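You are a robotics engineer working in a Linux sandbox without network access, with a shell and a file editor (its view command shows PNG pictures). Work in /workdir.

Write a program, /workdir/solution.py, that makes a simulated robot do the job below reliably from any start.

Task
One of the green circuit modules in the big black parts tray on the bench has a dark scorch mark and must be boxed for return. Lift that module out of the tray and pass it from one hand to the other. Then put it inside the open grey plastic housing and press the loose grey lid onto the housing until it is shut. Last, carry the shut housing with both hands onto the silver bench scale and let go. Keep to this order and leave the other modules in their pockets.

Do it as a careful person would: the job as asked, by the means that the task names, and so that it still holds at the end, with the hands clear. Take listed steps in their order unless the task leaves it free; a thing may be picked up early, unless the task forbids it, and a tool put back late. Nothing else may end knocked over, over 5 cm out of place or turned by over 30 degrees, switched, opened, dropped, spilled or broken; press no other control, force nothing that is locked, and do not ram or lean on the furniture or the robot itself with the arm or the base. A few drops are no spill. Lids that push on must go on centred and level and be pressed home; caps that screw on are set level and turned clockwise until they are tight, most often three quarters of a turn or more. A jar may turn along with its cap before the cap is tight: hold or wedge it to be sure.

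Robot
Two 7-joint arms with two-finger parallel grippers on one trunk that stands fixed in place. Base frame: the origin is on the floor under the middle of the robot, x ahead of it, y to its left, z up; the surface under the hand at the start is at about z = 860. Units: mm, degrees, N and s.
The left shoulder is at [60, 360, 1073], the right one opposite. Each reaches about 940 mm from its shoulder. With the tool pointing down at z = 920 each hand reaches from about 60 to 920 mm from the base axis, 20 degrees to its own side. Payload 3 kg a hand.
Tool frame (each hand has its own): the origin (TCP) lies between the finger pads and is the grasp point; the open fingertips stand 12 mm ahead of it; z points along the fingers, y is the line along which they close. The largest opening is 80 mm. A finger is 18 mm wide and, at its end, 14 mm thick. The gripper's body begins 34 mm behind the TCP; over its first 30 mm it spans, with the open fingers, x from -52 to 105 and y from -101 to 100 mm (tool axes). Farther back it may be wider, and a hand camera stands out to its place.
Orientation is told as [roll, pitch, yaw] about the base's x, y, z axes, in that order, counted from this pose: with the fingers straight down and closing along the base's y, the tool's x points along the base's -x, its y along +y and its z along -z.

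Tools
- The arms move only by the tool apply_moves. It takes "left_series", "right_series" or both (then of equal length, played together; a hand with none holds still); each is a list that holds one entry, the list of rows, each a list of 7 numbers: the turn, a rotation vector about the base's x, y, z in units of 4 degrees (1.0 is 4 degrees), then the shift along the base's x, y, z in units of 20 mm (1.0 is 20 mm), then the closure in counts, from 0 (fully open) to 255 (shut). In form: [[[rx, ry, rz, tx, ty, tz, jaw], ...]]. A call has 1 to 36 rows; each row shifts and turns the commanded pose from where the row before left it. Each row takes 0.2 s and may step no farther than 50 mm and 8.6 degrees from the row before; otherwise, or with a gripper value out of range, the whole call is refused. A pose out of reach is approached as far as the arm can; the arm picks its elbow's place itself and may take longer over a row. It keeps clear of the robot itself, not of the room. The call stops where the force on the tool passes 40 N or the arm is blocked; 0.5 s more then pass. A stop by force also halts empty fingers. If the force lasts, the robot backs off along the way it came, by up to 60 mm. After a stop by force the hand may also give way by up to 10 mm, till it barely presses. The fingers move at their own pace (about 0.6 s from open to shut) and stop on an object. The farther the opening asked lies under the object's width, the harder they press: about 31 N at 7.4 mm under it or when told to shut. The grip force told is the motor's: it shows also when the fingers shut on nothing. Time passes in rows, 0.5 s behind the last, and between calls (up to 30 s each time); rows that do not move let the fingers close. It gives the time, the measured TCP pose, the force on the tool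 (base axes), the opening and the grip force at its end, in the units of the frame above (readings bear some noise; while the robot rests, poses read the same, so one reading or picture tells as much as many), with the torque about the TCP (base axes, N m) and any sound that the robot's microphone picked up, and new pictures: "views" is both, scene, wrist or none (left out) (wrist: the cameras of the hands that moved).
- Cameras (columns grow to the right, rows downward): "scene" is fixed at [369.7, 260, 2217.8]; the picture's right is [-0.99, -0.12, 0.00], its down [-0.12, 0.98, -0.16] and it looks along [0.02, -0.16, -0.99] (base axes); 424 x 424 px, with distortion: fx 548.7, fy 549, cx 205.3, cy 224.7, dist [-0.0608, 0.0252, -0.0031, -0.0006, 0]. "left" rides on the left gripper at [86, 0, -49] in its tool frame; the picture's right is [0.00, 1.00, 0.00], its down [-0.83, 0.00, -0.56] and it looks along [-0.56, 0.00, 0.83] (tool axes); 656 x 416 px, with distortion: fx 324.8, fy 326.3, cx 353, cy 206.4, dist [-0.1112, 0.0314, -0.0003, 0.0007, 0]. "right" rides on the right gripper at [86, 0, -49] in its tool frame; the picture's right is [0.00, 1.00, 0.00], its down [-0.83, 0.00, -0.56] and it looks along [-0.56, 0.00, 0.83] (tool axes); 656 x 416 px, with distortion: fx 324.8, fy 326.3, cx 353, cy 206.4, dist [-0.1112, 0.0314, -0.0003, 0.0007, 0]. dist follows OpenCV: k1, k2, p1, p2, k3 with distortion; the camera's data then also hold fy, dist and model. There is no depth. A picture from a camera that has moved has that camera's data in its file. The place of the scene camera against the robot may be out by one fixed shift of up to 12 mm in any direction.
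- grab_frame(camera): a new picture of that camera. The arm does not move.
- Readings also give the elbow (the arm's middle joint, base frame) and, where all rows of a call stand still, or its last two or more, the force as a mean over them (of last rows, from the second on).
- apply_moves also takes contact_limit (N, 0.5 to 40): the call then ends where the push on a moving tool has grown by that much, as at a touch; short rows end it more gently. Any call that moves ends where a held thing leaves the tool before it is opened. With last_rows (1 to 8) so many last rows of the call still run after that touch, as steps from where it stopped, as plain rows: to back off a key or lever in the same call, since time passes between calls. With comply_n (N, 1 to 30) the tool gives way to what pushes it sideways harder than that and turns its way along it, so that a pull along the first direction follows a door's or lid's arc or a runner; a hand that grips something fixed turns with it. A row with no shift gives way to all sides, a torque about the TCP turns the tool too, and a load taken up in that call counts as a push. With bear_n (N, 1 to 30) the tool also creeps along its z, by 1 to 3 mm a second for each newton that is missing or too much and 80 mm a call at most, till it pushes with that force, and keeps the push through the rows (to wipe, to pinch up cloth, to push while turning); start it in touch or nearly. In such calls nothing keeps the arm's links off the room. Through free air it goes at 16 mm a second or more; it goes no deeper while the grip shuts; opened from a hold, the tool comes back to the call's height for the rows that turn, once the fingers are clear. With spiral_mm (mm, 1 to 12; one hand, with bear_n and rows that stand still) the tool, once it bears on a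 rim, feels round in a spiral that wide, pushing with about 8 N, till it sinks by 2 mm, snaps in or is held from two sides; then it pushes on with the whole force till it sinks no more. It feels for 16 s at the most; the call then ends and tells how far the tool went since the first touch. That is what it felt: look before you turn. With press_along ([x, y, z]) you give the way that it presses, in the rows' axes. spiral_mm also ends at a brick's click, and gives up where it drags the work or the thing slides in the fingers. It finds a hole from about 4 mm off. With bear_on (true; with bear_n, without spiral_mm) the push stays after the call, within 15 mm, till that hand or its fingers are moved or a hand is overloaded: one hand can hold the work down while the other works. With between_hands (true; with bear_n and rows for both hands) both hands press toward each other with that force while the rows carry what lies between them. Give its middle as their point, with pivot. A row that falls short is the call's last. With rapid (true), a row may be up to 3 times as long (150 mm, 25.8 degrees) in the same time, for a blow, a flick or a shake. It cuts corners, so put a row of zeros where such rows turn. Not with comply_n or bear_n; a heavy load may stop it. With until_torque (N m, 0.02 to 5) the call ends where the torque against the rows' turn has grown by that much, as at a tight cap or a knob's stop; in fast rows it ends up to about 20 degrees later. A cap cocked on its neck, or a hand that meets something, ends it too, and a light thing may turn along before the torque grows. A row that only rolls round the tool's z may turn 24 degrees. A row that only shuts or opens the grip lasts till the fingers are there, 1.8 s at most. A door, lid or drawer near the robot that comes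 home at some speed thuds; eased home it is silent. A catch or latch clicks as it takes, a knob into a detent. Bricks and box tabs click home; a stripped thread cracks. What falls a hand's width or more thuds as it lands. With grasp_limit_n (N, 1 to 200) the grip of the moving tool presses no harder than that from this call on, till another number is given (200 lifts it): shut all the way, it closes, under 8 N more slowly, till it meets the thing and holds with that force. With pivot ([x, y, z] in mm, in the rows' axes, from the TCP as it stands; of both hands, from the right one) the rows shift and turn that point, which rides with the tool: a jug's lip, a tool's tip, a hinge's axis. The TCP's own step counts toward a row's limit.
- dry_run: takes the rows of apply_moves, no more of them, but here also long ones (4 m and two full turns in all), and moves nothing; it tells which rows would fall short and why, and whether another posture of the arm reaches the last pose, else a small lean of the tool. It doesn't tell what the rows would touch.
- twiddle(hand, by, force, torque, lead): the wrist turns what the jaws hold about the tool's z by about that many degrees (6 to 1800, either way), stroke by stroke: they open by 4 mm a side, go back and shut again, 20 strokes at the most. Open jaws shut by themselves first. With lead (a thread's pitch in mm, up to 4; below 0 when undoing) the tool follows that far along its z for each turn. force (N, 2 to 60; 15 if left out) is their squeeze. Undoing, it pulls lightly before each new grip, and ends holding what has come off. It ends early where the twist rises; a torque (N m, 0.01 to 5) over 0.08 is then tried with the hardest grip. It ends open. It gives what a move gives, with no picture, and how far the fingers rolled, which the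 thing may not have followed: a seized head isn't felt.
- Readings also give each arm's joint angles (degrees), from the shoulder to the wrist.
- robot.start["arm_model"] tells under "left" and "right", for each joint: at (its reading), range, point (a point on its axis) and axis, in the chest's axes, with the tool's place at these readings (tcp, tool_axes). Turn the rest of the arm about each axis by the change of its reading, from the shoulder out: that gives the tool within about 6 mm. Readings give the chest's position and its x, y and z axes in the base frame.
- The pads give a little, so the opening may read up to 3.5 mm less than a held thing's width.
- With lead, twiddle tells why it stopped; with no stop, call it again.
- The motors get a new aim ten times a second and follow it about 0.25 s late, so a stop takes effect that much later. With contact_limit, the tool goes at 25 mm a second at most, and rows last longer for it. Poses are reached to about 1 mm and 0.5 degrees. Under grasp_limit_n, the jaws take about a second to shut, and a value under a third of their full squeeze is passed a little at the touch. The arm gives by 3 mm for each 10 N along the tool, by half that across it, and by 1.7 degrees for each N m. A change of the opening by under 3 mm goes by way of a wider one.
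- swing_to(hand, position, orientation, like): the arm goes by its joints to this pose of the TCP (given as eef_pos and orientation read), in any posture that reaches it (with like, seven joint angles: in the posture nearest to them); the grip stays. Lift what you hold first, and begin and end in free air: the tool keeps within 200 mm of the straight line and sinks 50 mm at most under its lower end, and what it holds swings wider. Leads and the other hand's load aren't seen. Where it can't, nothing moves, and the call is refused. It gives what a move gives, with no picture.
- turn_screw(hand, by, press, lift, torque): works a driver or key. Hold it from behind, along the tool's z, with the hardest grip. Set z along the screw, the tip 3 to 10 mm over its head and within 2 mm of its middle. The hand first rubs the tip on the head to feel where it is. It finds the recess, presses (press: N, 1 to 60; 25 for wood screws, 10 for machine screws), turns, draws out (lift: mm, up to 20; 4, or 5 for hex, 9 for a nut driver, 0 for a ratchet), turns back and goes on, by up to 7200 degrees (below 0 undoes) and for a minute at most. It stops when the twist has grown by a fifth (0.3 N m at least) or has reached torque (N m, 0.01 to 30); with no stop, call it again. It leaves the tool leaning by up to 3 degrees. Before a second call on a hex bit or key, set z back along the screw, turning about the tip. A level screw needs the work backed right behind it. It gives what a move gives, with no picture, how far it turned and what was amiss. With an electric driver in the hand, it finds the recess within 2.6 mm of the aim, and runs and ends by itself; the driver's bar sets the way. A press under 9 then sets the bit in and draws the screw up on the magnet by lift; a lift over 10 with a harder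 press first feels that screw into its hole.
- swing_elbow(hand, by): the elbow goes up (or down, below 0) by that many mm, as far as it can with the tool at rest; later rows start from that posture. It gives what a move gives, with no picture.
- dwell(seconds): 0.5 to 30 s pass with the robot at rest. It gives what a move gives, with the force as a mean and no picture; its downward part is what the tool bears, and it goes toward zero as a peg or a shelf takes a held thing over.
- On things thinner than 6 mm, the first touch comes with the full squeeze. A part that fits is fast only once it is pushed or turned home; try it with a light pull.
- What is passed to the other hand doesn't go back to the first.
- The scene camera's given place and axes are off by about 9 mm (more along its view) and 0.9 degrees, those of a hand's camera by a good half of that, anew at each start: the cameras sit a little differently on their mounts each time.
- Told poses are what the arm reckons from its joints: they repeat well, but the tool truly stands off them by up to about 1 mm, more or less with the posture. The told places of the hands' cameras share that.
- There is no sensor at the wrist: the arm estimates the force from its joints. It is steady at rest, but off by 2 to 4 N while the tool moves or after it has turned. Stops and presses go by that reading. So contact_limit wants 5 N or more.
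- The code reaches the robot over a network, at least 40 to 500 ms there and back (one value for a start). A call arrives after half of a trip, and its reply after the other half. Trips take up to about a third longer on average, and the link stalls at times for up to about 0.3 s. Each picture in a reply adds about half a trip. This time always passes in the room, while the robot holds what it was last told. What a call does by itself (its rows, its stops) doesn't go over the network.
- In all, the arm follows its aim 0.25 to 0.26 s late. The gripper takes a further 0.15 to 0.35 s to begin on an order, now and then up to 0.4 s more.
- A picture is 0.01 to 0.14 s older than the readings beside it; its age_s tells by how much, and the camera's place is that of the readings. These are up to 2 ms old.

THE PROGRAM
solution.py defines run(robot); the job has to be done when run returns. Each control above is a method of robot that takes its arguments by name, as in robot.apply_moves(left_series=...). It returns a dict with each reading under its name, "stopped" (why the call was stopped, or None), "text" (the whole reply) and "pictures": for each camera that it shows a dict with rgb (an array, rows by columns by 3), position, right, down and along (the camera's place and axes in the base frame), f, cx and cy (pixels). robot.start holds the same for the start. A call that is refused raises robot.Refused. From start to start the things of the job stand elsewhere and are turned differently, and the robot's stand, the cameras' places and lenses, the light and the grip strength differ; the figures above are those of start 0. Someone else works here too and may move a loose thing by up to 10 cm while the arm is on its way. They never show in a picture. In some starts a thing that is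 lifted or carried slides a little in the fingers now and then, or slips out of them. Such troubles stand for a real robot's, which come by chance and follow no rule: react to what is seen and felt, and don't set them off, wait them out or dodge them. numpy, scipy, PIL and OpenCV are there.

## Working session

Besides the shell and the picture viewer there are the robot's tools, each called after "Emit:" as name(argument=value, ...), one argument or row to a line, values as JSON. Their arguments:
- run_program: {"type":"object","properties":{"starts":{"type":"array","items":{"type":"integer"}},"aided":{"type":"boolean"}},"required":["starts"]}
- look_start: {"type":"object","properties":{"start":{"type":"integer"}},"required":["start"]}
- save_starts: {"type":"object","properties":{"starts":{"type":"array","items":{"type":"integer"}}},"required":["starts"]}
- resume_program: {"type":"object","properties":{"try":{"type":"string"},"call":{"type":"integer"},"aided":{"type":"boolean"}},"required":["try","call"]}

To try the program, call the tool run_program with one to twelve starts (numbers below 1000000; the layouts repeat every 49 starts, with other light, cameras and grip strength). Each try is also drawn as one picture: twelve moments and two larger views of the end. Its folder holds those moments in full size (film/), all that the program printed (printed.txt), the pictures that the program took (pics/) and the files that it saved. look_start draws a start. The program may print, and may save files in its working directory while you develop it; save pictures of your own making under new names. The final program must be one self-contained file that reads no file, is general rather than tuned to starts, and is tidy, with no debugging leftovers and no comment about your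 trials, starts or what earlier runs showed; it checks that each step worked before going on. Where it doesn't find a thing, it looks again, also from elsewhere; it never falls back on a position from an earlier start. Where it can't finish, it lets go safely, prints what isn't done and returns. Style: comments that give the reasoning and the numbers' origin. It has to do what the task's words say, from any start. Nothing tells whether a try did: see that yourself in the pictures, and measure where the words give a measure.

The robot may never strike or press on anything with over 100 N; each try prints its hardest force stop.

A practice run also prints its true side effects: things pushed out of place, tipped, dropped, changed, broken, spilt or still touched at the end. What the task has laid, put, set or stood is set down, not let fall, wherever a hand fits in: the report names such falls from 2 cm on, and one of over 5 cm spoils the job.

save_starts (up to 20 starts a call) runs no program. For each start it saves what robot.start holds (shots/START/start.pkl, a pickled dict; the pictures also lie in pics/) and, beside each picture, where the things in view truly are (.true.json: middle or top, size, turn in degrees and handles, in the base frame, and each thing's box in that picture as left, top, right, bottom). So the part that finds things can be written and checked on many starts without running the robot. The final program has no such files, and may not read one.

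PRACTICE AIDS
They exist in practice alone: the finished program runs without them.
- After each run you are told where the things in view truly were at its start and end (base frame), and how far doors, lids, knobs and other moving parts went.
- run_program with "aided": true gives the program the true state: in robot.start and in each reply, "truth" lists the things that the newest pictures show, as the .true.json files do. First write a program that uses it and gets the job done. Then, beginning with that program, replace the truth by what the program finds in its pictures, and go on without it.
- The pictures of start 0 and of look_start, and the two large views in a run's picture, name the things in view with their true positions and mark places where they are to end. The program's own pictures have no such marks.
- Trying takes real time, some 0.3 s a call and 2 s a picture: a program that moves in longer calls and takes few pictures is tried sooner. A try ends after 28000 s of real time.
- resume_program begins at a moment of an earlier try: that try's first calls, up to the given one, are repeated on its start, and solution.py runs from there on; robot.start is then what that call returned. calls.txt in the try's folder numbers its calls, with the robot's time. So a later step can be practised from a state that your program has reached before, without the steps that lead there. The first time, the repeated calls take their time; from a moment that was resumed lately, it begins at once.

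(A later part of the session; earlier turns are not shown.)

```bash
cd /workdir && cat src/p3_sight.py
```

```text
# ---------------------------------------------------------------- what the parts look like

# Points on a part's edges, the edges' directions there, the blocks (two corners each) that may
# hide them, and the height of the face by which the part is searched for.
Model = namedtuple('Model', 'points tangents blocks face')


def polygon(corners, z, rounding=2.0):
    """Points 3 apart along the sides, short of the corners, each with its side's direction."""
    rows = []
    for a, b in zip(np.array(corners, float), np.roll(corners, -1, 0)):
        length = np.linalg.norm(b - a)
        along = (b - a) / length
        rows += [(*a + s * along, z, *along, 0)
                 for s in np.linspace(rounding, length - rounding, int((length - 2 * rounding) / 3) + 1)]
    return rows


def rectangle(x0, x1, y0, y1, z, rounding=2.0):
    return polygon([(x0, y0), (x1, y0), (x1, y1), (x0, y1)], z, rounding)


def border(half_x, half_y, z, rounding=2.0):
    return rectangle(-half_x, half_x, -half_y, half_y, z, rounding)


def circle(x, y, radius, z):
    return [(x + radius * np.cos(a), y + radius * np.sin(a), z, -np.sin(a), np.cos(a), 0)
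            for a in np.arange(16) * np.pi / 8]


def posts(corners, *heights):
    return [(x, y, z, 0, 0, 1) for x, y in corners for z in heights]


def solid(*blocks):
    """Blocks given as x0, x1, y0, y1, z0, z1."""
    return np.array(blocks, float).reshape(-1, 3, 2).swapaxes(1, 2)


def model(edges, blocks, face):
    edges = np.array(edges, float)
    return Model(edges[:, :3], edges[:, 3:], solid(*blocks), face)


def lid_model(top, edges=(), blocks=()):
    """Plate (3 thick), skirt, window and label."""
    window = (-43.2, 11, 32.3, 56.2)
    round_window = ((-54.5, 54.5, -67.5, 32.3), (-54.5, 54.5, 56.2, 67.5),
                    (-54.5, -43.2, 0, 60), (11, 54.5, 0, 60))
    return model([*border(54.5, 67.5, top), *border(55, 68, top - 10, 5), *rectangle(*window, top),
                  *rectangle(*window, top - 3), *rectangle(4, 44.4, -64.5, -46.1, top), *edges],
                 [*((*sides, top - 10, top) for sides in round_window), *blocks], top)


def module_model(edges):
    """The board, the coil on it, and further edges."""
    return model([*polygon(BOARD, 10), *circle(-26, -26, 10, 16), *edges],
                 [(-43, 43, -56, 18, 0, 10), (-43, 11, -56, 56, 0, 10), (-33, -19, -33, -19, 10, 16),
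                  *((*sides, 10, top) for *sides, top in COMPONENTS)], 10)


BOARD = [(-43, -56), (43, -56), (43, 18), (11, 18), (11, 56), (-43, 56)]
# Sides and top of the connector, the shielding can, the white block and the large chip.
COMPONENTS = [(-38.6, 7.3, 34.3, 52, 30), (19, 37.8, -47.6, -25.8, 14.8),
              (19.7, 32.8, -3.6, 7.3, 14.8), (-23.1, -1, 4.2, 20.2, 13.2)]
MODELS = {
    'housing': model(border(50.6, 63.5, 38, 7) + border(47.5, 60.4, 38, 5) + border(50.6, 63.5, 0, 7),
                     [(-50.6, -47.5, -63.5, 63.5, 0, 38), (47.5, 50.6, -63.5, 63.5, 0, 38),
                      (-50.6, 50.6, -63.5, -60.4, 0, 38), (-50.6, 50.6, 60.4, 63.5, 0, 38),
                      (-50.6, 50.6, -63.5, 63.5, 0, FLOOR)], 38),
    'lid': lid_model(0),
    'shut housing': lid_model(SHUT, border(50.6, 63.5, 0, 7), [(-50.6, 50.6, -63.5, 63.5, 0, 38)]),
    'scale': model(border(83.4, 108.4, 18.5, 18) + rectangle(-30, 30, -98, -74, 18.5)       # plate, display
                   + circle(*TARE_BUTTON[:2], 9, 18.5), [(-83.4, 83.4, -108.4, 108.4, 0, 18.5)], 18.5),
    'module': module_model([row for top in COMPONENTS for row in rectangle(*top)]
                           + rectangle(-36.5, 5.2, 36.1, 49.9, 30) + circle(-26, -26, 7.4, 16.3)),
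    'module back': model(polygon(BOARD, 0) + polygon(BOARD, 10), [(-43, 43, -56, 18, 0, 10), (-43, 11, -56, 56, 0, 10)], 0),
    # From the hand that holds it, the module is seen nearly edge-on: its sides tell the most.
    'module side': module_model(polygon(BOARD, 0) + polygon(BOARD, 8.4) + circle(-26, -26, 10, 10)
                                + posts(BOARD, *np.linspace(1.5, 7, 9)))}
# A finger in the tool frame, counted from its pad's face: the end, and the shank that slants out.
FINGER = solid((-9, 9, 0, 15, -6, 12), (-10, 10, 6, 25, -20, -3), (-11, 11, 12, 40, -34, -18))


def hidden(points, eye, blocks):
    """Which points have one of the blocks between them and the eye."""
    rays = (eye - points)[:, None]
    rays = np.where(np.abs(rays) < 1e-6, 1e-6, rays)
    # The blocks are taken a little small, so that they do not hide their own edges.
    low, high = ((blocks[:, side] + inset - points[:, None]) / rays for side, inset in ((0, 0.3), (1, -0.3)))
    enter, leave = np.minimum(low, high).max(-1), np.maximum(low, high).min(-1)
    return ((enter < leave) & (leave > 0) & (enter < 1)).any(1)


# ---------------------------------------------------------------- pictures

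class Shot:
    """A hand camera's picture, with the parts of it that the fingers cover."""

    def __init__(self, picture, tool, opening, mount):
        self.rgb = picture['rgb'].astype(np.float32)
        self.told = frame(*picture['position'])
        axes = np.column_stack([picture['right'], picture['down'], picture['along']])
        self.told[:3, :3] = Rotation.from_matrix(axes).as_matrix()
        self.focus = np.array([picture['f'], picture['fy']])
        self.middle = np.array([picture['cx'], picture['cy']])
        self.distortion = picture['dist']
        self.fingers = [tool @ frame(yaw=half) @ frame(y=opening / 2) for half in (0, 180)]
        self.aim(mount)

    def aim(self, mount):
        """Sets how far the camera truly sits off its told place, if that is known yet."""
        self.pose, self.doubt = (self.told, 8.0) if mount is None else (self.told @ mount, 1.5)
        self.in_the_way = []
        self.free = np.ones(self.rgb.shape[:2], np.float32)
        for finger in self.fingers:
            self.cover(finger, FINGER)

    def project(self, points):
        """Pixels of points in the base frame; far outside the picture for those behind it."""
        local = carry(inv(self.pose), points)
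        x, y = (np.clip(local[..., i] / np.maximum(local[..., 2], 1), -2, 2) for i in (0, 1))
        k1, k2, p1, p2, k3 = self.distortion
        r2 = x * x + y * y
        gain = 1 + r2 * (k1 + r2 * (k2 + r2 * k3)) + 2 * p1 * y + 2 * p2 * x
        return np.stack([x * gain + p2 * r2, y * gain + p1 * r2], -1) * self.focus + self.middle

    def cover(self, pose, blocks):
        """Notes something that stands in front of what is looked for."""
        self.in_the_way.append((pose, blocks))
        for block in blocks:
            corners = self.project(carry(pose, np.array(list(itertools.product(*block.T)))))
            cv2.fillConvexPoly(self.free, cv2.convexHull(corners.astype(np.int32)), 0)

    def sees(self, points, pose, blocks):
        """Which of a part's points are in the picture, and not behind itself or anything else."""
        pixels = self.project(carry(pose, points))
        seen = ((pixels > 3) & (pixels < np.array(self.free.shape[::-1]) - 4)).all(1)
        for place, solid_ in [(pose, blocks), *self.in_the_way]:
            seen &= ~hidden(carry(inv(place) @ pose, points), (inv(place) @ self.pose)[:3, 3], solid_)
        return seen

    def colours(self, pixels):
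        return cv2.remap(self.rgb, pixels.astype(np.float32), None, cv2.INTER_LINEAR,
                         borderMode=cv2.BORDER_REPLICATE)

    def plan_view(self, xs, ys, plane):
        """What lies in a frame's xy plane, drawn square on: colours, and where it is seen."""
        grid = np.stack(np.broadcast_arrays(xs[:, None], ys, 0), -1)
        pixels = self.project(carry(plane, grid)).astype(np.float32)
        return self.colours(pixels), cv2.remap(self.free, pixels, None, cv2.INTER_LINEAR) > 0.99

    def patch(self, model, pose, x0, x1, y0, y1):
        """Colours at those points of a patch of a part's face that are in view, 2 apart."""
        points = np.array([(x, y, model.face + 0.5)
                           for x in np.arange(x0, x1 + 1, 2) for y in np.arange(y0, y1 + 1, 2)])
        return self.colours(self.project(carry(pose, points))[None])[0, self.sees(points, pose, model.blocks)]


def bench_colour(shot, below=np.inf):
    """The bench is neutral and light, and fills most of a picture from above."""
    colours = shot.rgb[(shot.free > 0) & (shot.rgb.max(-1) < below)]
    low, high = np.percentile(colours[:, 1], (60, 90))
    return np.median(colours[(colours[:, 1] >= low) & (colours[:, 1] <= high)], 0)


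class Camera:
    """A hand's camera. Its colour cast is taken from its first picture, which is of the bench."""

    def __init__(self, arms, hand):
        self.arms, self.hand = arms, hand
        self.mount = self.cast = None

    def shot(self):
        picture = self.arms.listen(self.arms.robot.grab_frame(camera=self.hand))['pictures'][self.hand]
        shot = Shot(picture, self.arms.pose(self.hand), self.arms.width(self.hand), self.mount)
        if self.cast is None:
            self.cast = bench_colour(shot, below=250)       # what is clipped has lost its colour
        shot.rgb *= self.cast[1] / self.cast
        return shot


def greenish(colours):
    """A board has 12 % less blue than green, the bench as much and the tray 8 % more.

    What glares till it is clipped may be of any colour.
    """
    red, green, blue = np.moveaxis(colours, -1, 0)
    return (blue < 0.945 * green) & (blue > 0.7 * green) & (red < 1.04 * green) & (green > 50) | (green > 245)


# ---------------------------------------------------------------- finding and measuring a part

FAINT = 0.015       # change of brightness per pixel, as a share, at which an edge counts half
# Support for a pose. Chance edges give up to 0.3, and the best look-alike in a picture about 0.5;
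# glare and shadow leave the true pose between 0.5 and 0.85.
SLIGHT, FAIR, GOOD, CERTAIN = 0.3, 0.4, 0.5, 0.64


def edge_field(colours, seen):
    """Thin edges as complex numbers, the direction doubled: both flanks count alike, texture cancels."""
    dx, dy = np.gradient(np.log(cv2.GaussianBlur(colours.mean(-1), (0, 0), 0.8) + 15))
    slope = (dx + 1j * dy) * cv2.erode(seen.astype(np.uint8), np.ones((5, 5)))
    size = np.abs(slope)
    across = np.array([dx, dy]) / (size + 1e-9)
    crest = size >= np.maximum(*(map_coordinates(size, np.indices(size.shape) + way * across, order=1)
                                 for way in (-1, 1)))
    return gaussian_filter(crest * slope ** 2 / (size ** 2 + FAINT ** 2), 1.2)


def candidates(model, shot, plane, reach):
    """Scores and poses, in a frame's xy plane and near its origin, of faces that lie along edges.

    One FFT per yaw scores every place, on cells of 3 mm. Each quarter turn keeps its own peaks,
    since a rectangle scores fairly well when turned by that much.
    """
    ticks = np.arange(-reach, reach, 1.5)
    colours, seen = shot.plan_view(ticks, ticks, plane @ frame(z=model.face))
    field = edge_field(colours, seen)[::2, ::2].astype(np.complex64)
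    shape = [scipy.fft.next_fast_len(size + 47) for size in field.shape]    # room for the largest part
    spectrum = scipy.fft.fft2(field, shape)
    on_face = model.points[:, 2] == model.face
    places, tangents = (v[on_face, 0] + 1j * v[on_face, 1] for v in (model.points, model.tangents))

    def scores(yaw):
        turn = np.exp(1j * np.radians(yaw))
        template = np.zeros(shape, np.complex64)
        cells = -places * turn / 3
        np.add.at(template, (np.rint(cells.real).astype(int), np.rint(cells.imag).astype(int)),
                  -np.conj(tangents * turn) ** 2)
        return scipy.fft.ifft2(spectrum * scipy.fft.fft2(template)).real[:len(field), :len(field.T)]
    peaks = []
    for yaws in np.arange(-45, 315, 3).reshape(4, -1):
        maps = np.array([scores(yaw) for yaw in yaws])
        best = maps.max(0) * seen[::2, ::2]
        peaks += [(best[i, j] / len(places), ticks[2 * i], ticks[2 * j], 0, yaws[maps[:, i, j].argmax()])
                  for i, j in np.argwhere((best == cv2.dilate(best, np.ones((11, 11)))) & (best > 0))]
    return ((peak[0], plane @ frame(*peak[1:])) for peak in sorted(peaks, reverse=True))


def clues(model, pose, shot, slack):
    """Looks across each visible point of the model for edges nearby that run the same way.

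    Returns, per point: its edge's direction, how a small twist of the part moves it across that
    (pixels per mm or degree), and the offsets (pixels) and strengths (0 to 1) of the five best edges.
    """
    places = carry(pose, model.points)
    pixels = shot.project(places)
    ahead = shot.project(places + 0.1 * model.tangents @ pose[:3, :3].T) - pixels
    per_mm = shot.focus[0] / np.maximum(carry(inv(shot.pose), places)[:, 2], 1)
    length = np.linalg.norm(ahead, axis=1)
    keep = shot.sees(model.points, pose, model.blocks) & (length > 0.025 * per_mm)      # not end-on
    if not keep.any():
        return [np.zeros((0, size)) for size in (3, 6, 5, 5)]
    # The models are good to a few tenths of a mm, so no step needs to be finer than half a mm.
    step = np.maximum(per_mm[keep] / 2, 1)[:, None]
    pixels, along = pixels[keep], ahead[keep] / length[keep, None] * step
    across = along[:, ::-1] * (1, -1)
    nudges = np.array([twist(nudge) for nudge in np.eye(6) * 0.1])
    rates = ((shot.project(carry(pose @ nudges, model.points[keep])) - pixels) * across).sum(-1).T / 0.1 / step ** 2
    reach = np.clip(2.5 * np.linalg.norm(rates * slack, axis=1), 4, 60)[:, None]
    offsets = np.arange(-np.ceil(reach.max()) - 2, np.ceil(reach.max()) + 2.1, 0.5)
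    lines = pixels[:, None] + offsets[:, None] * across[:, None]
    strips = np.array([shot.colours(lines + shift * along[:, None]) for shift in range(-3, 4)])
    strips = gaussian_filter1d(strips, 1.2, axis=2)
    profiles = strips.mean(0)
    light = np.linalg.norm(profiles, axis=-1) + 25
    slopes = np.linalg.norm(np.gradient(profiles, 0.5, axis=1), axis=-1) / light
    unevenness = np.linalg.norm(strips.std(0), axis=-1) / light      # along the edge
    before, here, after = slopes[:, :-2], slopes[:, 1:-1], slopes[:, 2:]
    peak = (here > before) & (here >= after) & (np.abs(offsets[1:-1]) < reach)
    strengths = peak * here ** 2 / (here ** 2 + FAINT ** 2 + (1.5 * unevenness[:, 1:-1]) ** 2)
    offsets = offsets[1:-1] + 0.25 * (after - before) / np.maximum(2 * here - before - after, 1e-6)
    best = np.argsort(-strengths * np.exp(-0.5 * (offsets / reach) ** 2), axis=1)[:, :5]
    return model.tangents[keep], rates, *(np.take_along_axis(values, best, 1) for values in (offsets, strengths))


def fit(model, guess, shots, slack):
    """The pose near the guess whose edges lie on those of the pictures, and what share of them does.

    Slack tells how far off the guess may be, in mm and degrees about the part's own axes. A rim
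    has two edges close together, and a plain descent may settle on the wrong one. So each round
    sets out from many scattered poses and keeps the best, with a narrower window each time.
    """
    slack, pose = np.array(slack, float), guess
    prior = np.diag(slack ** -2.0)
    noise = np.random.default_rng(0).standard_normal((120, 6))
    noise[0] = 0
    for scatter, windows in ((25, (8, 5, 3, 2)), (5, (3, 2, 1.4, 1)), (2, (1.4, 1, 0.8)), (0, (0.8, 0.7, 0.7))):
        found = [clues(model, pose, shot, slack if scatter > 2 else slack / 4) for shot in shots]
        tangents, rates, offsets, strengths = (np.concatenate(values) for values in zip(*found))
        if len(rates) < 20:
            return guess, 0.0
        home = untwist(inv(pose) @ guess)
        steps = np.zeros((1, 6))
        if scatter:
            spread = inv(rates.T @ rates / len(rates) / scatter ** 2 + prior)
            steps = noise @ np.linalg.cholesky(spread).T
        for window in windows:
            misses = offsets - (steps @ rates.T)[..., None]
            pulls = strengths * np.exp(-0.5 * (misses / window) ** 2)
            # Neighbouring points share their errors, so eight of them count as one.
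            pulls /= (pulls.sum(-1, keepdims=True) + 0.3) * window ** 2 * 8
            normal = np.einsum('mn,ni,nj->mij', pulls.sum(-1), rates, rates, optimize=True) + prior
            right = (pulls * offsets).sum(-1) @ rates + prior @ home
            steps = np.linalg.solve(normal, right[..., None])[..., 0]
        misses = offsets - (steps @ rates.T)[..., None]
        support = (strengths * np.exp(-0.5 * (misses / max(window, 1)) ** 2)).max(-1)
        best = np.argmax(support.sum(1) / 8 - 0.5 * (((steps - home) / slack) ** 2).sum(1))
        pose = pose @ twist(steps[best])
    # A part that has shifted along one pair of its sides still fits those, so the worse pair counts.
    runs = tangents[:, :2] ** 2
    return pose, (support[best] @ runs / (runs.sum(0) + 3)).min()


def marked(name, pose, shot):
    """Whether the face shows what marks this part out."""
    def tone(*sides, rank=50):
        greens = shot.patch(MODELS[name], pose, *sides)[:, 1]
        return np.percentile(greens, rank) if len(greens) > 8 else np.nan
    if name == 'module':        # green along the edges, and scorched in the middle
        margin = np.concatenate([shot.patch(MODELS[name], pose, *sides)
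                                 for sides in ((-34, 32, -54, -50), (18, 34, 11, 15), (-24, 0, 23, 25))])
        return (len(margin) > 20 and greenish(margin).mean() > 0.5
                and tone(-20, 8, -14, -6) < 0.7 * np.median(margin[:, 1]))
    if name == 'scale':
        # The button is at 0.2 to 0.75 of the plate beside it. Reflections can take the bare plate
        # down to 0.7 as well, so the button must also beat the like place at the other end.
        button = tone(46, 64, -94, -77, rank=15) / tone(35, 43, -95, -75)
        bare = tone(-64, -46, 77, 94, rank=15) / tone(-43, -35, 75, 95)
        return button < min(0.82, 0.9 * np.nan_to_num(bare, nan=0.7))
    if name == 'housing':
        return True
    # The lid has a white label, and is plain where the open housing would show the module.
    face = shot.patch(MODELS[name], pose, -46, 46, -40, 24)[:, 1]
    grey = tone(20, 44, -42, -30)
    return (len(face) > 200 and np.ptp(np.percentile(face, (5, 95))) < 0.9 * np.median(face)
            and tone(30, 43, -63, -48) > min(1.25 * grey, (grey + 255) / 2))


def sightings(name, shot, heights, allowed, least):
    """The poses, best first, at which the picture shows the part with at least this support.

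    It is taken to lie flat. Only a part that can lie at several heights can also lie askew.
    """
    model, found = MODELS[name], []
    for z in heights:
        guesses = filter(allowed, candidates(model, shot, z))
        if name == 'module':    # a sixth of the 1400 points on the board, at the least
            guesses = (guess for guess in guesses if greenish(shot.patch(model, guess, -40, 40, -52, 16)).sum() > 200)
        for guess in itertools.islice(guesses, 12 if name == 'module' else 6):
            pose, support = fit(model, guess, [shot], (4, 4, shot.doubt, 0.7, 0.7, 2.5))
            if len(heights) > 1:
                askew = fit(model, fit(model, guess, [shot], (5, 5, 8, 8, 8, 3))[0], [shot], (3, 3, 4, 3, 3, 2))
                if askew[1] > support + 0.05:
                    pose, support = askew
            if support > least and marked(name, pose, shot):
                if support > CERTAIN:
                    return [pose]
                found.append((support, pose))
    return [pose for _, pose in sorted(found, key=lambda pair: -pair[0])]


def solve_mount(shots, poses):
    """The camera's true place on its mount, from a level thing on the bench as fitted in each shot.

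    Returns that, the thing's pose, and the worst misfit in units of a fit's usual error.
    """
    seen = [inv(shot.pose) @ pose for shot, pose in zip(shots, poses)]

    def misfit(values):
        thing = frame(*values[6:8], BENCH, values[8])
        errors = [untwist(inv(thing) @ shot.told @ twist(values[:6]) @ relative) / (0.5, 0.5, 0.7, 0.3, 0.3, 0.15)
                  for shot, relative in zip(shots, seen)]
        return np.r_[np.ravel(errors), values[:6] / (4, 4, 9, 0.5, 0.5, 0.5)]
    result = least_squares(misfit, [0] * 6 + [*poses[0][:2, 3], yaw_of(poses[0])], loss='soft_l1')
    return twist(result.x[:6]), frame(*result.x[6:8], BENCH, result.x[8]), np.abs(result.fun).max()


def find_mount(shots, housing):
    """A camera sits some 5 mm and half a degree off its told place, and more along its view.

    Seen from all round, the housing must stay in one place and on the bench, which tells that
    error to about 1 mm. From 6 too near or too far, the rim's inner edge passes for its outer one
    on two sides. So the search sets out from several distances, and the best supported end wins.
    """
    model, guesses, ends = MODELS['housing'], [], []
    for shot in shots:
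        found = sightings('housing', shot, [BENCH], lambda pose: apart(pose, housing)[0] < 35, FAIR)
        if not found:
            raise Setback('the housing was lost from sight while a camera was being set')
        guesses.append(facing(found[0], housing))
    for nearer in range(-20, 21, 5):
        poses = []
        for shot, guess in zip(shots, guesses):
            shot.aim(frame(z=nearer))
            sight = (guess @ frame(z=model.face))[:3, 3] - shot.told[:3, 3]
            on_bench = shot.pose[:3, 3] + sight * (BENCH + model.face - shot.pose[2, 3]) / sight[2]
            poses.append(fit(model, frame(*on_bench[:2], BENCH, yaw_of(guess)), [shot], (3, 3, 2.5, 0.7, 0.7, 1))[0])
        for _ in range(2):
            mount, place = solve_mount(shots, poses)[:2]
            for shot in shots:
                shot.aim(mount)
            poses, supports = zip(*(fit(model, place, [shot], (1.5, 1.5, 1.5, 0.5, 0.5, 0.5)) for shot in shots))
        mount, _, misfit = solve_mount(shots, poses)
        ends.append((np.mean(supports) - 0.01 * misfit, misfit, mount))
    support, misfit, mount = max(ends, key=lambda end: end[0])
    if support < GOOD or misfit > 5:
        raise Setback('the views of the housing disagree')
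    return mount


def largest_blob(mask):
    """The largest patch of a mask, or an empty mask if all are mere specks."""
    mask = cv2.morphologyEx(mask.astype(np.uint8), cv2.MORPH_OPEN, np.ones((5, 5)))
    _, labels, stats, _ = cv2.connectedComponentsWithStats(mask)
    areas = np.r_[0, stats[1:, cv2.CC_STAT_AREA]]
    return (labels == areas.argmax()) & (areas.max() > 400)


def furniture(shot):
    """The x of the bench's near edge, and the boxes of tray and tester, which stand square to it.

    None, if the picture does not show them.
    """
    xs, ys = np.arange(50, 1000, 2.0), shot.pose[1, 3] + np.arange(-400, 450, 2.0)
    colours, seen = shot.plan_view(xs, ys, frame(z=BENCH))
    light = np.median(np.where(seen, colours[..., 1], 0), 1)
    edge = xs[3 + np.argmax((light[6:] - light[:-6]) * light[6:])]      # from dim floor to light bench
    behind = (xs > edge + 100)[:, None]
    # The tray's outline is that of its foot or of its rim, which stands out 19 farther all round.
    front, left = -np.inf, np.inf
    for z, overhang in ((BENCH, 19), (BENCH + TRAY_HEIGHT, 0)):
        colours, seen = shot.plan_view(xs, ys, frame(z=z))
        _, green, blue = np.moveaxis(cv2.blur(colours, (3, 3)), -1, 0)
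        tray = largest_blob(seen & behind & (green < 0.52 * bench_colour(shot)[1])
                            & (blue > 0.97 * green) & (blue < 1.3 * green))
        if not tray.any():
            return None
        front = max(front, np.percentile(xs[tray.argmax(0)[tray.any(0)]], 30) - overhang)
        left = min(left, np.percentile(ys[::-1][tray[:, ::-1].argmax(1)[tray.any(1)]], 80) + overhang)
    # The tester's blue panel lies 55 up, in a case that is 20 longer and 12 wider.
    colours, seen = shot.plan_view(xs, ys, frame(z=BENCH + 55))
    rows, columns = np.nonzero(largest_blob(seen & behind & (colours[..., 2] > 1.6 * colours[..., 0] + 10)))
    if not rows.size:
        return None
    near, right = xs[rows.min()] - 20, ys[columns.min()] - 12
    return edge, {'tray': Box(frame(front + 300, left - 400, BENCH), 285, 385, 15, BENCH + TRAY_HEIGHT),
                  'tester': Box(frame(near + 150, right + 130, BENCH), 150, 130, 0, BENCH + TESTER_HEIGHT)}
```

```bash
cd /workdir && cat src/p4_plan.py && sed -n 1,300p src/p5_job.py
```

```text
# ---------------------------------------------------------------- plans for a given layout

# Clearances: the least that will do, what to go ahead with, and what to aim for if there is a choice.
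SCANT, ENOUGH, AMPLE = 3.0, 7.0, 13.0
CORNER_WIDTH = 30.0             # opening at which the pads meet the two walls of a corner
LIFT = 45.0                     # two-handed carry: well over the scale and its button, yet low
DRAWN = frame(5, 5)             # how far the housing is drawn along while the lid goes on
BOWS = (0, -35, -70)            # a way may bow toward the robot, to pass the tray's corner

Carry = namedtuple('Carry', 'grips way end')


def corner_grip(corner, lean):
    """The tool astride an upright corner of the housing, camera outward, leaning outward.

    The pads (18.5 high) stand proud of the fingers, so they reach the walls under the lid's skirt.
    That begins 31.5 up, and a pad that touched it would prise it off, so they end 3 or 4 lower.
    """
    sx, sy = ((1, 1), (-1, 1), (-1, -1), (1, -1))[corner % 4]
    inward = frame(sx * HOUSING[0], sy * HOUSING[1], 0, 225 + 90 * corner)
    return inward @ frame(CORNER_WIDTH / 2, 0, 9 + lean / 8, 0, -lean) @ DOWN @ frame(9, 0, -12)


def carry_room(grips, poses, boxes):
    """Clearance of both hands that hold the housing at these poses, and of wrist from wrist."""
    tools = {hand: poses @ grips[hand] for hand in HANDS}
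    least = np.minimum(*(room(hand, tools[hand], CORNER_WIDTH + 24, boxes) for hand in HANDS))
    for a, b in itertools.product(*(wrist_of(hand, tools[hand]) for hand in HANDS)):
        least = np.minimum(least, np.linalg.norm(a - b, axis=-1) - 140)     # two wrists' radii
    # The left hand stays on the left, or the arms would cross. The work lies on that side, so the
    # right arm can reach round in front of the left hand less well than the other way about.
    across = tools[LEFT][..., :2, 3] - tools[RIGHT][..., :2, 3]
    bearing = np.degrees(np.arctan2(across[..., 1], across[..., 0]))
    return np.where((bearing > 27) & (bearing < 135), least, -200.0)


def corner_grips(right_leans):
    """Pairs of opposite corners. Upright hands clear most; a little lean parts the wrists."""
    return [{LEFT: corner_grip(corner + 2, left), RIGHT: corner_grip(corner, right)}
            for right in right_leans for left in (8, 0) for corner in range(4)]


def right_leans(scale):
    """Leaning outward adds to the right arm's reach, which a far scale calls for."""
    distance = np.linalg.norm((scale[:3, 3] - SHOULDER[RIGHT])[:2])
    return (8, 2, 16) if distance < 860 else (16, 26) if distance < 925 else (26,)


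def plan_carry(housing, scale, boxes, wanted):
    """Grips and an end pose as near the scale's middle as the arms allow, or None."""
    shifts = [(0, 0)] + [(r * np.cos(a), r * np.sin(a))
                         for r in range(12, 110, 12) for a in np.arange(16) * np.pi / 8]
    options = [(np.hypot(*shift) + 0.15 * abs(turn), shift, turn)
               for shift in shifts for turn in range(-60, 61, 15)]
    options.sort(key=lambda option: option[0])
    costs = np.array([option[0] for option in options])
    ends = np.array([frame(*scale[:2, 3] + shift, scale[2, 3] + SCALE[2], yaw_of(housing) + turn)
                     for _, shift, turn in options])
    # The housing's weight must come well inside the plate, and none of it near the tare button.
    good = (np.abs((inv(scale) @ ends)[:, :2, 3]) < SCALE[:2] - 22).all(1)
    button = carry(inv(ends) @ scale, TARE_BUTTON[None])[:, 0, :2]
    good &= (np.abs(button) - HOUSING[:2]).max(1) > 22
    ends, costs = ends[good], costs[good]
    others = [box for name, box in boxes.items() if name != 'scale']
    best, least_cost = None, np.inf
    for grips in corner_grips(right_leans(scale)):
        start = carry_room(grips, housing, boxes.values())
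        if start < wanted:
            continue
        finish = carry_room(grips, ends, others)
        cost = costs + 2 * np.maximum(20 - np.minimum(start, finish), 0)
        for i in np.argsort(np.where(finish >= wanted, cost, np.inf))[:12]:
            if finish[i] < wanted or cost[i] >= least_cost:
                break
            for bow in BOWS:
                way = way_between(up(housing, LIFT), up(ends[i], LIFT - SCALE[2]), bow)
                if min(carry_room(grips, way, boxes.values()).min(),
                       clearance(way, outline(*LID[:2]), others).min()) >= wanted:
                    best, least_cost = Carry(grips, way, ends[i]), cost[i]
                    break
    return best


def work_room(poses, steps, scale, boxes):
    """The least clearance that these steps would have, for each of several poses of the housing."""
    lid_gone = [box for name, box in boxes.items() if name != 'lid']
    drawn = DRAWN if 'lid' in steps else np.eye(4)
    rooms = {
        'module': lambda at: room(RIGHT, at @ SEAT @ NOTCH.pose, NOTCH.opening, boxes.values()),
        'lid': lambda at: np.minimum(room(RIGHT, up(at, SHUT) @ WINDOW.pose, WINDOW.opening, lid_gone),
                                     clearance(at, outline(*LID[:2] + 2), lid_gone)),
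        'carry': lambda at: np.max([carry_room(grips, at @ drawn, lid_gone)
                                    for grips in corner_grips(right_leans(scale))], 0)}
    least = np.full(len(poses), 200.0)
    for step in steps:
        alive = least > 0
        least[alive] = np.minimum(least[alive], rooms[step](poses[alive]))
    return least


def handles(lid_on):
    """Grips by which one hand can slide the housing along the bench."""
    if not lid_on:      # a wall, over the module's parts and beside its connector
        places = ((28, 62.3, 0), (0, -62.3, 0), (49.3, 0, 90), (-49.3, 0, 90))
        return [Grip(tip(x, y, 24, yaw + flip), 24, 3.5) for x, y, yaw in places for flip in (0, 180)]
    return [grip._replace(pose=up(grip.pose, SHUT)) for grip in SPARE_GRIPS['lid']]


def plan_slide(housing, steps, scale, boxes, edge, wanted):
    """The shortest slide along the bench that makes room for the steps: (grip, way) or None."""
    x, y = housing[:2, 3]
    options = sorted((np.hypot(dx, dy) + 0.7 * abs(turn), dx, dy, turn)
                     for dx in range(-192, 61, 12) for dy in range(-156, 157, 12)
                     for turn in range(-90, 91, 10) if x + dx > edge + 55)
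    footprint = outline(*HOUSING[:2], 5.0)
    halves = [np.eye(4), frame(yaw=180)] if 'module' in steps else [np.eye(4)]
    for first in range(0, len(options), 300):
        ends = np.array([frame(x + dx, y + dy, min(housing[2, 3], BENCH + 1), yaw_of(housing) + turn)
                         for _, dx, dy, turn in options[first:first + 300]])
        ends = ends[clearance(ends, footprint, boxes.values()) > wanted]
        work = np.max([work_room(ends @ half, steps, scale, boxes) for half in halves], 0)
        for end in ends[work >= wanted]:
            way = way_between(housing, end)
            free = clearance(way, footprint, boxes.values())
            if free.min() < min(ENOUGH, free[0] - 1):
                continue
            grips = handles(lid_on='lid' not in steps and 'module' not in steps)
            rooms = [room(LEFT, way @ grip.pose, grip.opening, boxes.values()).min() for grip in grips]
            if max(rooms) > ENOUGH:
                return grips[np.argmax(rooms)], way
    return None


# ---------------------------------------------------------------- the job

PARK = {LEFT: tip(420, 530, 1100), RIGHT: tip(420, -500, 1100)}
PATIENCE = 16                           # setbacks after which the job is given up
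INWARD = {LEFT: -1, RIGHT: 1}           # the way each wrist has most room to turn
CAMERA = np.array([86.0, 0.0, -49.0])   # in the tool frame; it looks 34 degrees toward the fingers

# How to look at each part: from how far and at what tilt (a lid glares from straight above), and
# how high over the bench it may lie. The usual height comes first; a fit bridges steps of 16.
Look = namedtuple('Look', 'distance tilt heights')
LOOKS = {'module': Look(210, 0, (49, 65, 2, 18, 33, 81, 97)),
         'housing': Look(210, 0, (0,)),
         'lid': Look(210, 25, (STAND_HEIGHT + LID[2], SHUT, LID[2], 26, 74)),
         'shut housing': Look(210, 25, (0, SCALE[2])),
         'scale': Look(300, 0, (0,))}
# Slack of a fit. From a slant the two edges of the housing's rim, 3 apart, are easily mixed up, so
# such a view only trims what the same camera has measured from above.
NEAR, TRIM = (3, 3, 1.5, 1, 1, 2), (1.2, 1.2, 0.7, 0.3, 0.3, 0.6)

Hold = namedtuple('Hold', 'name grip sound')       # not sound once the thing has shifted in the grip


def view(target, distance, yaw, tilt):
    """The tool pose from which the camera sees the target, so many degrees off straight down.

    The target comes 5 degrees over the picture's middle, away from the fingers.
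    """
    tool = frame(yaw=yaw, pitch=34 - tilt) @ DOWN
    sight = (frame(yaw=yaw, pitch=5 - tilt) @ DOWN)[:3, 2]
    return frame(*target - distance * sight - tool[:3, :3] @ CAMERA) @ tool


class Job:
    """Each step can be taken up again from whatever state a setback has left."""

    def __init__(self, robot):
        self.arms = Arms(robot)
        self.cameras = {hand: Camera(self.arms, hand) for hand in HANDS}
        self.at = {}                                # where each thing was last seen
        self.fixed = {}                             # boxes of the tray, the tester, the lid's stand
        self.edge = None                            # x of the bench's near edge
        self.held = {hand: None for hand in HANDS}
        self.lifted = set()                         # things that have left their first place
        self.doubted = None                         # where the housing last failed to show
        self.aim = frame(z=SCALE[2])                # where on the scale the housing is to stand
        self.passed = False                         # whether the module has changed hands
        self.retries = 0                            # setbacks so far; each changes the views a little
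        self.steps = ['bearings', 'module', 'lid', 'carry']     # what is still to do

    @property
    def case(self):
        """The name that the housing goes by now."""
        return 'housing' if 'lid' in self.steps else 'shut housing'

    @property
    def eye(self):
        """The hand to look at the housing with: the right, which works at it, unless it is loaded."""
        return LEFT if self.held[RIGHT] else RIGHT

    # ------------------------------------------------------------ getting about

    def boxes(self, *without):
        """All that stands on the bench."""
        boxes = dict(self.fixed, scale=Box(self.at['scale'], *SCALE[:2] - 15, 15, BENCH + SCALE[2] + 3))
        boxes[self.case] = Box(level(self.at[self.case]), *HOUSING[:2], 0, BENCH + HOUSING[2])
        if 'lid' in self.steps:
            boxes['lid'] = Box(level(self.at['lid']), *LID[:2], 0, self.at['lid'][2, 3])
        in_hand = [hold.name for hold in self.held.values() if hold]
        return {name: box for name, box in boxes.items() if name not in (*without, *in_hand)}

    def along_tray(self):
        """The x of the tray's front and the y of its two ends. The bench is at least that long."""
        tray = self.fixed['tray']
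        (x, y), length = tray.pose[:2, 3], tray.half_y + tray.radius
        return x - tray.half_x - tray.radius, y - length, y + length

    def raised(self, hand, pose):
        """The pose lifted, if need be, till the gripper and what it holds can travel."""
        bottom = lowest(pose)
        if self.held[hand]:
            name, grip, _ = self.held[hand]
            bottom = min(bottom, carry(pose @ inv(grip.pose), MODELS[name].points)[:, 2].min() - 10)
        return up(pose, max(0, TRAVEL - bottom))

    def fly(self, goals):
        """Up, across and down."""
        self.arms.move({hand: [self.raised(hand, self.arms.pose(hand)), self.raised(hand, goal), goal]
                        for hand, goal in goals.items()},
                       step=25 if any(self.held[hand] for hand in goals) else 45)

    def travel(self, hand, goal):
        """Flies there, once the other hand is out of the way."""
        self.park(OTHER[hand])
        if self.arms.wound(hand) > 70 and not self.held[hand]:
            self.park(hand)
        self.fly({hand: goal})

    def park(self, hand):
        pose = PARK[hand]
        if self.held[hand]:     # a load waits over the bench, not over the floor
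            _, right_end, left_end = self.along_tray()
            y = left_end + 100 if hand == LEFT else right_end + 130
            pose = self.raised(hand, frame(self.edge + 130, y, BENCH, -90) @ self.held[hand].grip.pose)
        if apart(self.arms.pose(hand), pose)[0] > 20:
            self.fly({hand: pose})
        if not self.held[hand]:
            self.arms.unwind(hand)

    # ------------------------------------------------------------ looking

    def shot(self, hand):
        """A picture of what lies beyond the hand and its load."""
        shot = self.cameras[hand].shot()
        if self.held[hand]:
            name, grip, _ = self.held[hand]
            shot.cover(self.arms.pose(hand) @ inv(grip.pose), MODELS[name].blocks)
        return shot

    def look_at(self, hand, target, distance, yaw, tilt):
        """A picture from this view, or from the nearest one to it that is in reach."""
        if self.held[hand]:
            distance, tilt = distance + 50, tilt + 15
        elif self.arms.width(hand) < 70:
            self.arms.jaws({hand: 80})
        for lean, turn in itertools.product((0, 15, 30, 45), (0, 30, -30)):
            pose = self.raised(hand, view(target, distance, (yaw + turn) * INWARD[hand], tilt + lean))
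            if tilt + lean <= 60 and in_reach(hand, pose):
                with suppress(FellShort):       # a picture tells where it was taken from
                    self.travel(hand, pose)
                return self.shot(hand)
        return None

    def spot(self, name, shot, least):
        """Where a picture, if there is one, shows the thing. Only a module lies in the tray."""
        def allowed(pose):
            return pose[0, 3] > self.edge and (name == 'module' or clearance(
                frame(*pose[:2, 3], BENCH), np.zeros((1, 3)), [self.fixed['tray'], self.fixed['tester']]) > 25)
        if not shot:
            return []
        if name == 'scale' and 'shut housing' in self.at:
            shot.cover(self.at['shut housing'], MODELS['shut housing'].blocks)
        heights = BENCH + np.array(LOOKS[name].heights)
        if name in self.at:
            heights = sorted(heights, key=lambda z: abs(z - self.at[name][2, 3]))
        return sightings(name, shot, heights, allowed, least)

    def hunches(self, hand, name):
        """Where a thing may be: where it was, then wherever it shows from high over the bench."""
        front, right_end, left_end = self.along_tray()
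        xs = [(self.edge + front) / 2] + [front + 130, front + 330] * (name == 'module')
        places = [np.array([x, y, BENCH + 40]) for x in xs for y in np.arange(left_end + 100, right_end, -280)]
        first = {'module': (front + 130, left_end - 180), 'lid': (front - 100, right_end + 260)}
        first = first.get(name, (front - 100, left_end - 100))
        if name in self.at:
            first = self.at[name][:2, 3]
            yield self.at[name]
        yaw, tilt = ((0, 8), (35, 22), (80, 12))[self.retries % 3]
        for place in sorted(places, key=lambda place: np.linalg.norm(place[:2] - first)):
            yield from self.spot(name, self.look_at(hand, place, 400, yaw, tilt), SLIGHT)[:2]

    def locate(self, hand, name):
        """Finds a thing that lies free, and measures it from close by."""
        distance, tilt, _ = LOOKS[name]
        # Glare and shadow change with the view, so each hunch is looked into from another side.
        aspects = itertools.cycle(((0, tilt), (60, tilt + 18), (120, abs(tilt - 12))))
        for pose, aspect in zip(self.hunches(hand, name), aspects):
            for _ in range(3):
                target = (pose @ frame(z=MODELS[name].face))[:3, 3]
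                found = self.spot(name, self.look_at(hand, target, distance, *aspect), GOOD)
                if not found:
                    break
                moved, pose = apart(found[0], pose)[0], found[0]
                if moved < 35:      # else it lay too far out in the picture to be measured well
                    self.at[name] = facing(pose, self.at.get(name, pose)) if name == 'housing' else pose
                    return self.at[name]
        raise Setback(f'the {name} is nowhere to be seen')

    def track(self, name, shots, slack):
        """Checks that a thing is still about where it was, and measures it anew."""
        pose, support = fit(MODELS[name], self.at[name], shots, slack)
        if support < FAIR:
            raise Setback(f'the {name} is not where it was')
        self.at[name] = pose
        return pose

    def check_housing(self):
        """A last look before the module is given up, in case someone has just moved the housing.

        From so low a neighbour may hide it, so the same place is not doubted twice.
        """
        housing = self.at['housing']
        if self.doubted is None or apart(self.doubted, housing)[0] > 8:
            if fit(MODELS['housing'], housing, [self.shot(RIGHT)], TRIM)[1] < SLIGHT:
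                self.doubted = housing
                raise Setback('the housing is not where it was')

    def in_hand(self, hand, shot, model, slack, least):
        """Where the held thing is. It may have slid, most easily by pivoting between the pads."""
        tool, grip = self.arms.pose(hand), self.held[hand].grip
        fits = [fit(MODELS[model], tool @ frame(pitch=pivot) @ inv(grip.pose), [shot], slack)
                for pivot in (0, -2, 2, -5, 5, -9, 9)]
        # A large pivot is rare, so it has to earn its place: 0.01 more support for each degree.
        pose, support = max(fits, key=lambda pair: pair[1] - 0.01 * apart(pair[0] @ grip.pose, tool)[1])
        if support < least:
            self.distrust(hand)
        return pose

    def distrust(self, hand):
        """Calls for the load to be laid down and gripped afresh."""
        self.held[hand] = self.held[hand]._replace(sound=False)
        raise Setback(f'the {self.held[hand].name} has shifted in the {hand} hand')

    def check_room(self, goal):
        """A load that sits askew in the right hand calls for a pose that the plan has not cleared."""
        grip = self.held[RIGHT].grip
        if room(RIGHT, goal, grip.opening, self.boxes('housing').values()) < 0:
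            self.distrust(RIGHT)

    def get_bearings(self):
        """Learns the bench, the cameras' places on their mounts, and where the things are."""
        for x, y in ((450, 300), (500, 400), (420, 200)):
            overview = self.look_at(LEFT, np.array([x, y, BENCH]), 480, 0, 8)
            if overview and furniture(overview):
                break
        else:
            raise Setback('the tray and the tester cannot be made out')
        self.edge, self.fixed = furniture(overview)
        for hand in (hand for hand in HANDS if self.cameras[hand].mount is None):
            housing = self.locate(hand, 'housing')
            shots = [self.look_at(hand, up(housing, HOUSING[2])[:3, 3], *aspect)
                     for aspect in ((200, 40, 0), (210, 80, 0), (250, 165, 25), (250, 0, 30))]
            self.cameras[hand].mount = find_mount([shot for shot in shots if shot], housing)
        overview.aim(self.cameras[LEFT].mount)
        self.edge, self.fixed = furniture(overview) or (self.edge, self.fixed)
        # The lid lies on a roll of tape, 115 across, whose middle is within 20 of its own.
        self.fixed['stand'] = Box(level(self.locate(RIGHT, 'lid')), 0, 20, 58, BENCH + STAND_HEIGHT)
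        self.locate(LEFT, 'scale')

    # ------------------------------------------------------------ taking hold and letting go

    def note_losses(self):
        """A thing that has left the fingers lies somewhere under where it was."""
        for hand, hold in self.held.items():
            if hold and self.arms.width(hand) < 2:
                pose = level(self.arms.pose(hand) @ inv(hold.grip.pose))
                self.at[hold.name] = up(pose, min(0, BENCH + 55 - pose[2, 3]))
                self.held[hand] = None

    def check_hold(self, hand):
        name = self.held[hand].name
        self.note_losses()
        if not self.held[hand]:
            raise Setback(f'the {name} has slipped out of the {hand} hand')

    def shut_on(self, hand, name, grip):
        """Shuts the jaws (or spreads them), and undoes that unless they stop where they should."""
        self.arms.jaws({hand: 0 if grip.width < grip.opening else grip.width + 7})
        if abs(self.arms.width(hand) - grip.width) > 3:
            self.arms.jaws({hand: grip.opening})
            raise Setback(f'the {hand} hand has missed the {name}')
        self.held[hand] = Hold(name, grip, True)

    def grasp(self, hand, name, grip, hover):
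        """Comes down on a thing that has just been located, after a last look from close by."""
        self.arms.jaws({hand: grip.opening})
        self.travel(hand, up(self.at[name] @ frame(z=28) @ grip.pose, hover - 28))
        thing = self.track(name, [self.shot(hand)], NEAR)
        self.arms.move({hand: [thing @ frame(z=28) @ grip.pose]}, step=15)
        if self.arms.feel({hand: [thing @ frame(z=20) @ grip.pose, thing @ grip.pose]}) > 4.5:
            raise Setback(f'the fingers met something on their way to the {name}')
        self.shut_on(hand, name, grip)

    def let_go(self, hand, rise=45):
        self.check_hold(hand)
        (name, grip, _), self.held[hand] = self.held[hand], None
        self.at[name] = level(self.arms.pose(hand) @ inv(grip.pose))
        self.arms.jaws({hand: grip.opening})
        self.arms.move({hand: [up(self.arms.pose(hand), rise)]}, step=12)

    def take_up(self, hand, name, grips):
        """Lifts a thing by the first of the grips, or, if that has no room, by the roomiest."""
        pose = self.locate(hand, name)
        in_tray = clearance(pose, np.zeros((1, 3)), [self.fixed['tray']]) < 0
        boxes = (self.boxes('tray') if in_tray else self.boxes(name)).values()
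        way = np.array([pose, pose @ frame(z=28)])
        rooms = [room(hand, way @ grip.pose, grip.opening, boxes).min() for grip in grips]
        if max(rooms) < -8:     # the boxes are drawn up to that much too large
            raise Setback(f'there is no room to take hold of the {name}')
        self.grasp(hand, name, grips[0 if rooms[0] > 0 else np.argmax(rooms)], hover=65)
        self.lifted.add(name)
        self.arms.move({hand: [up(self.arms.pose(hand), 25)]}, step=6)
        self.check_hold(hand)

    def set_down(self, hand, next_grip):
        """Lays the load on a bare part of the bench near by, where the next grip will have room."""
        name, grip, _ = self.held[hand]
        front, right_end, left_end = self.along_tray()
        z = BENCH + LID[2] * (name == 'lid')
```

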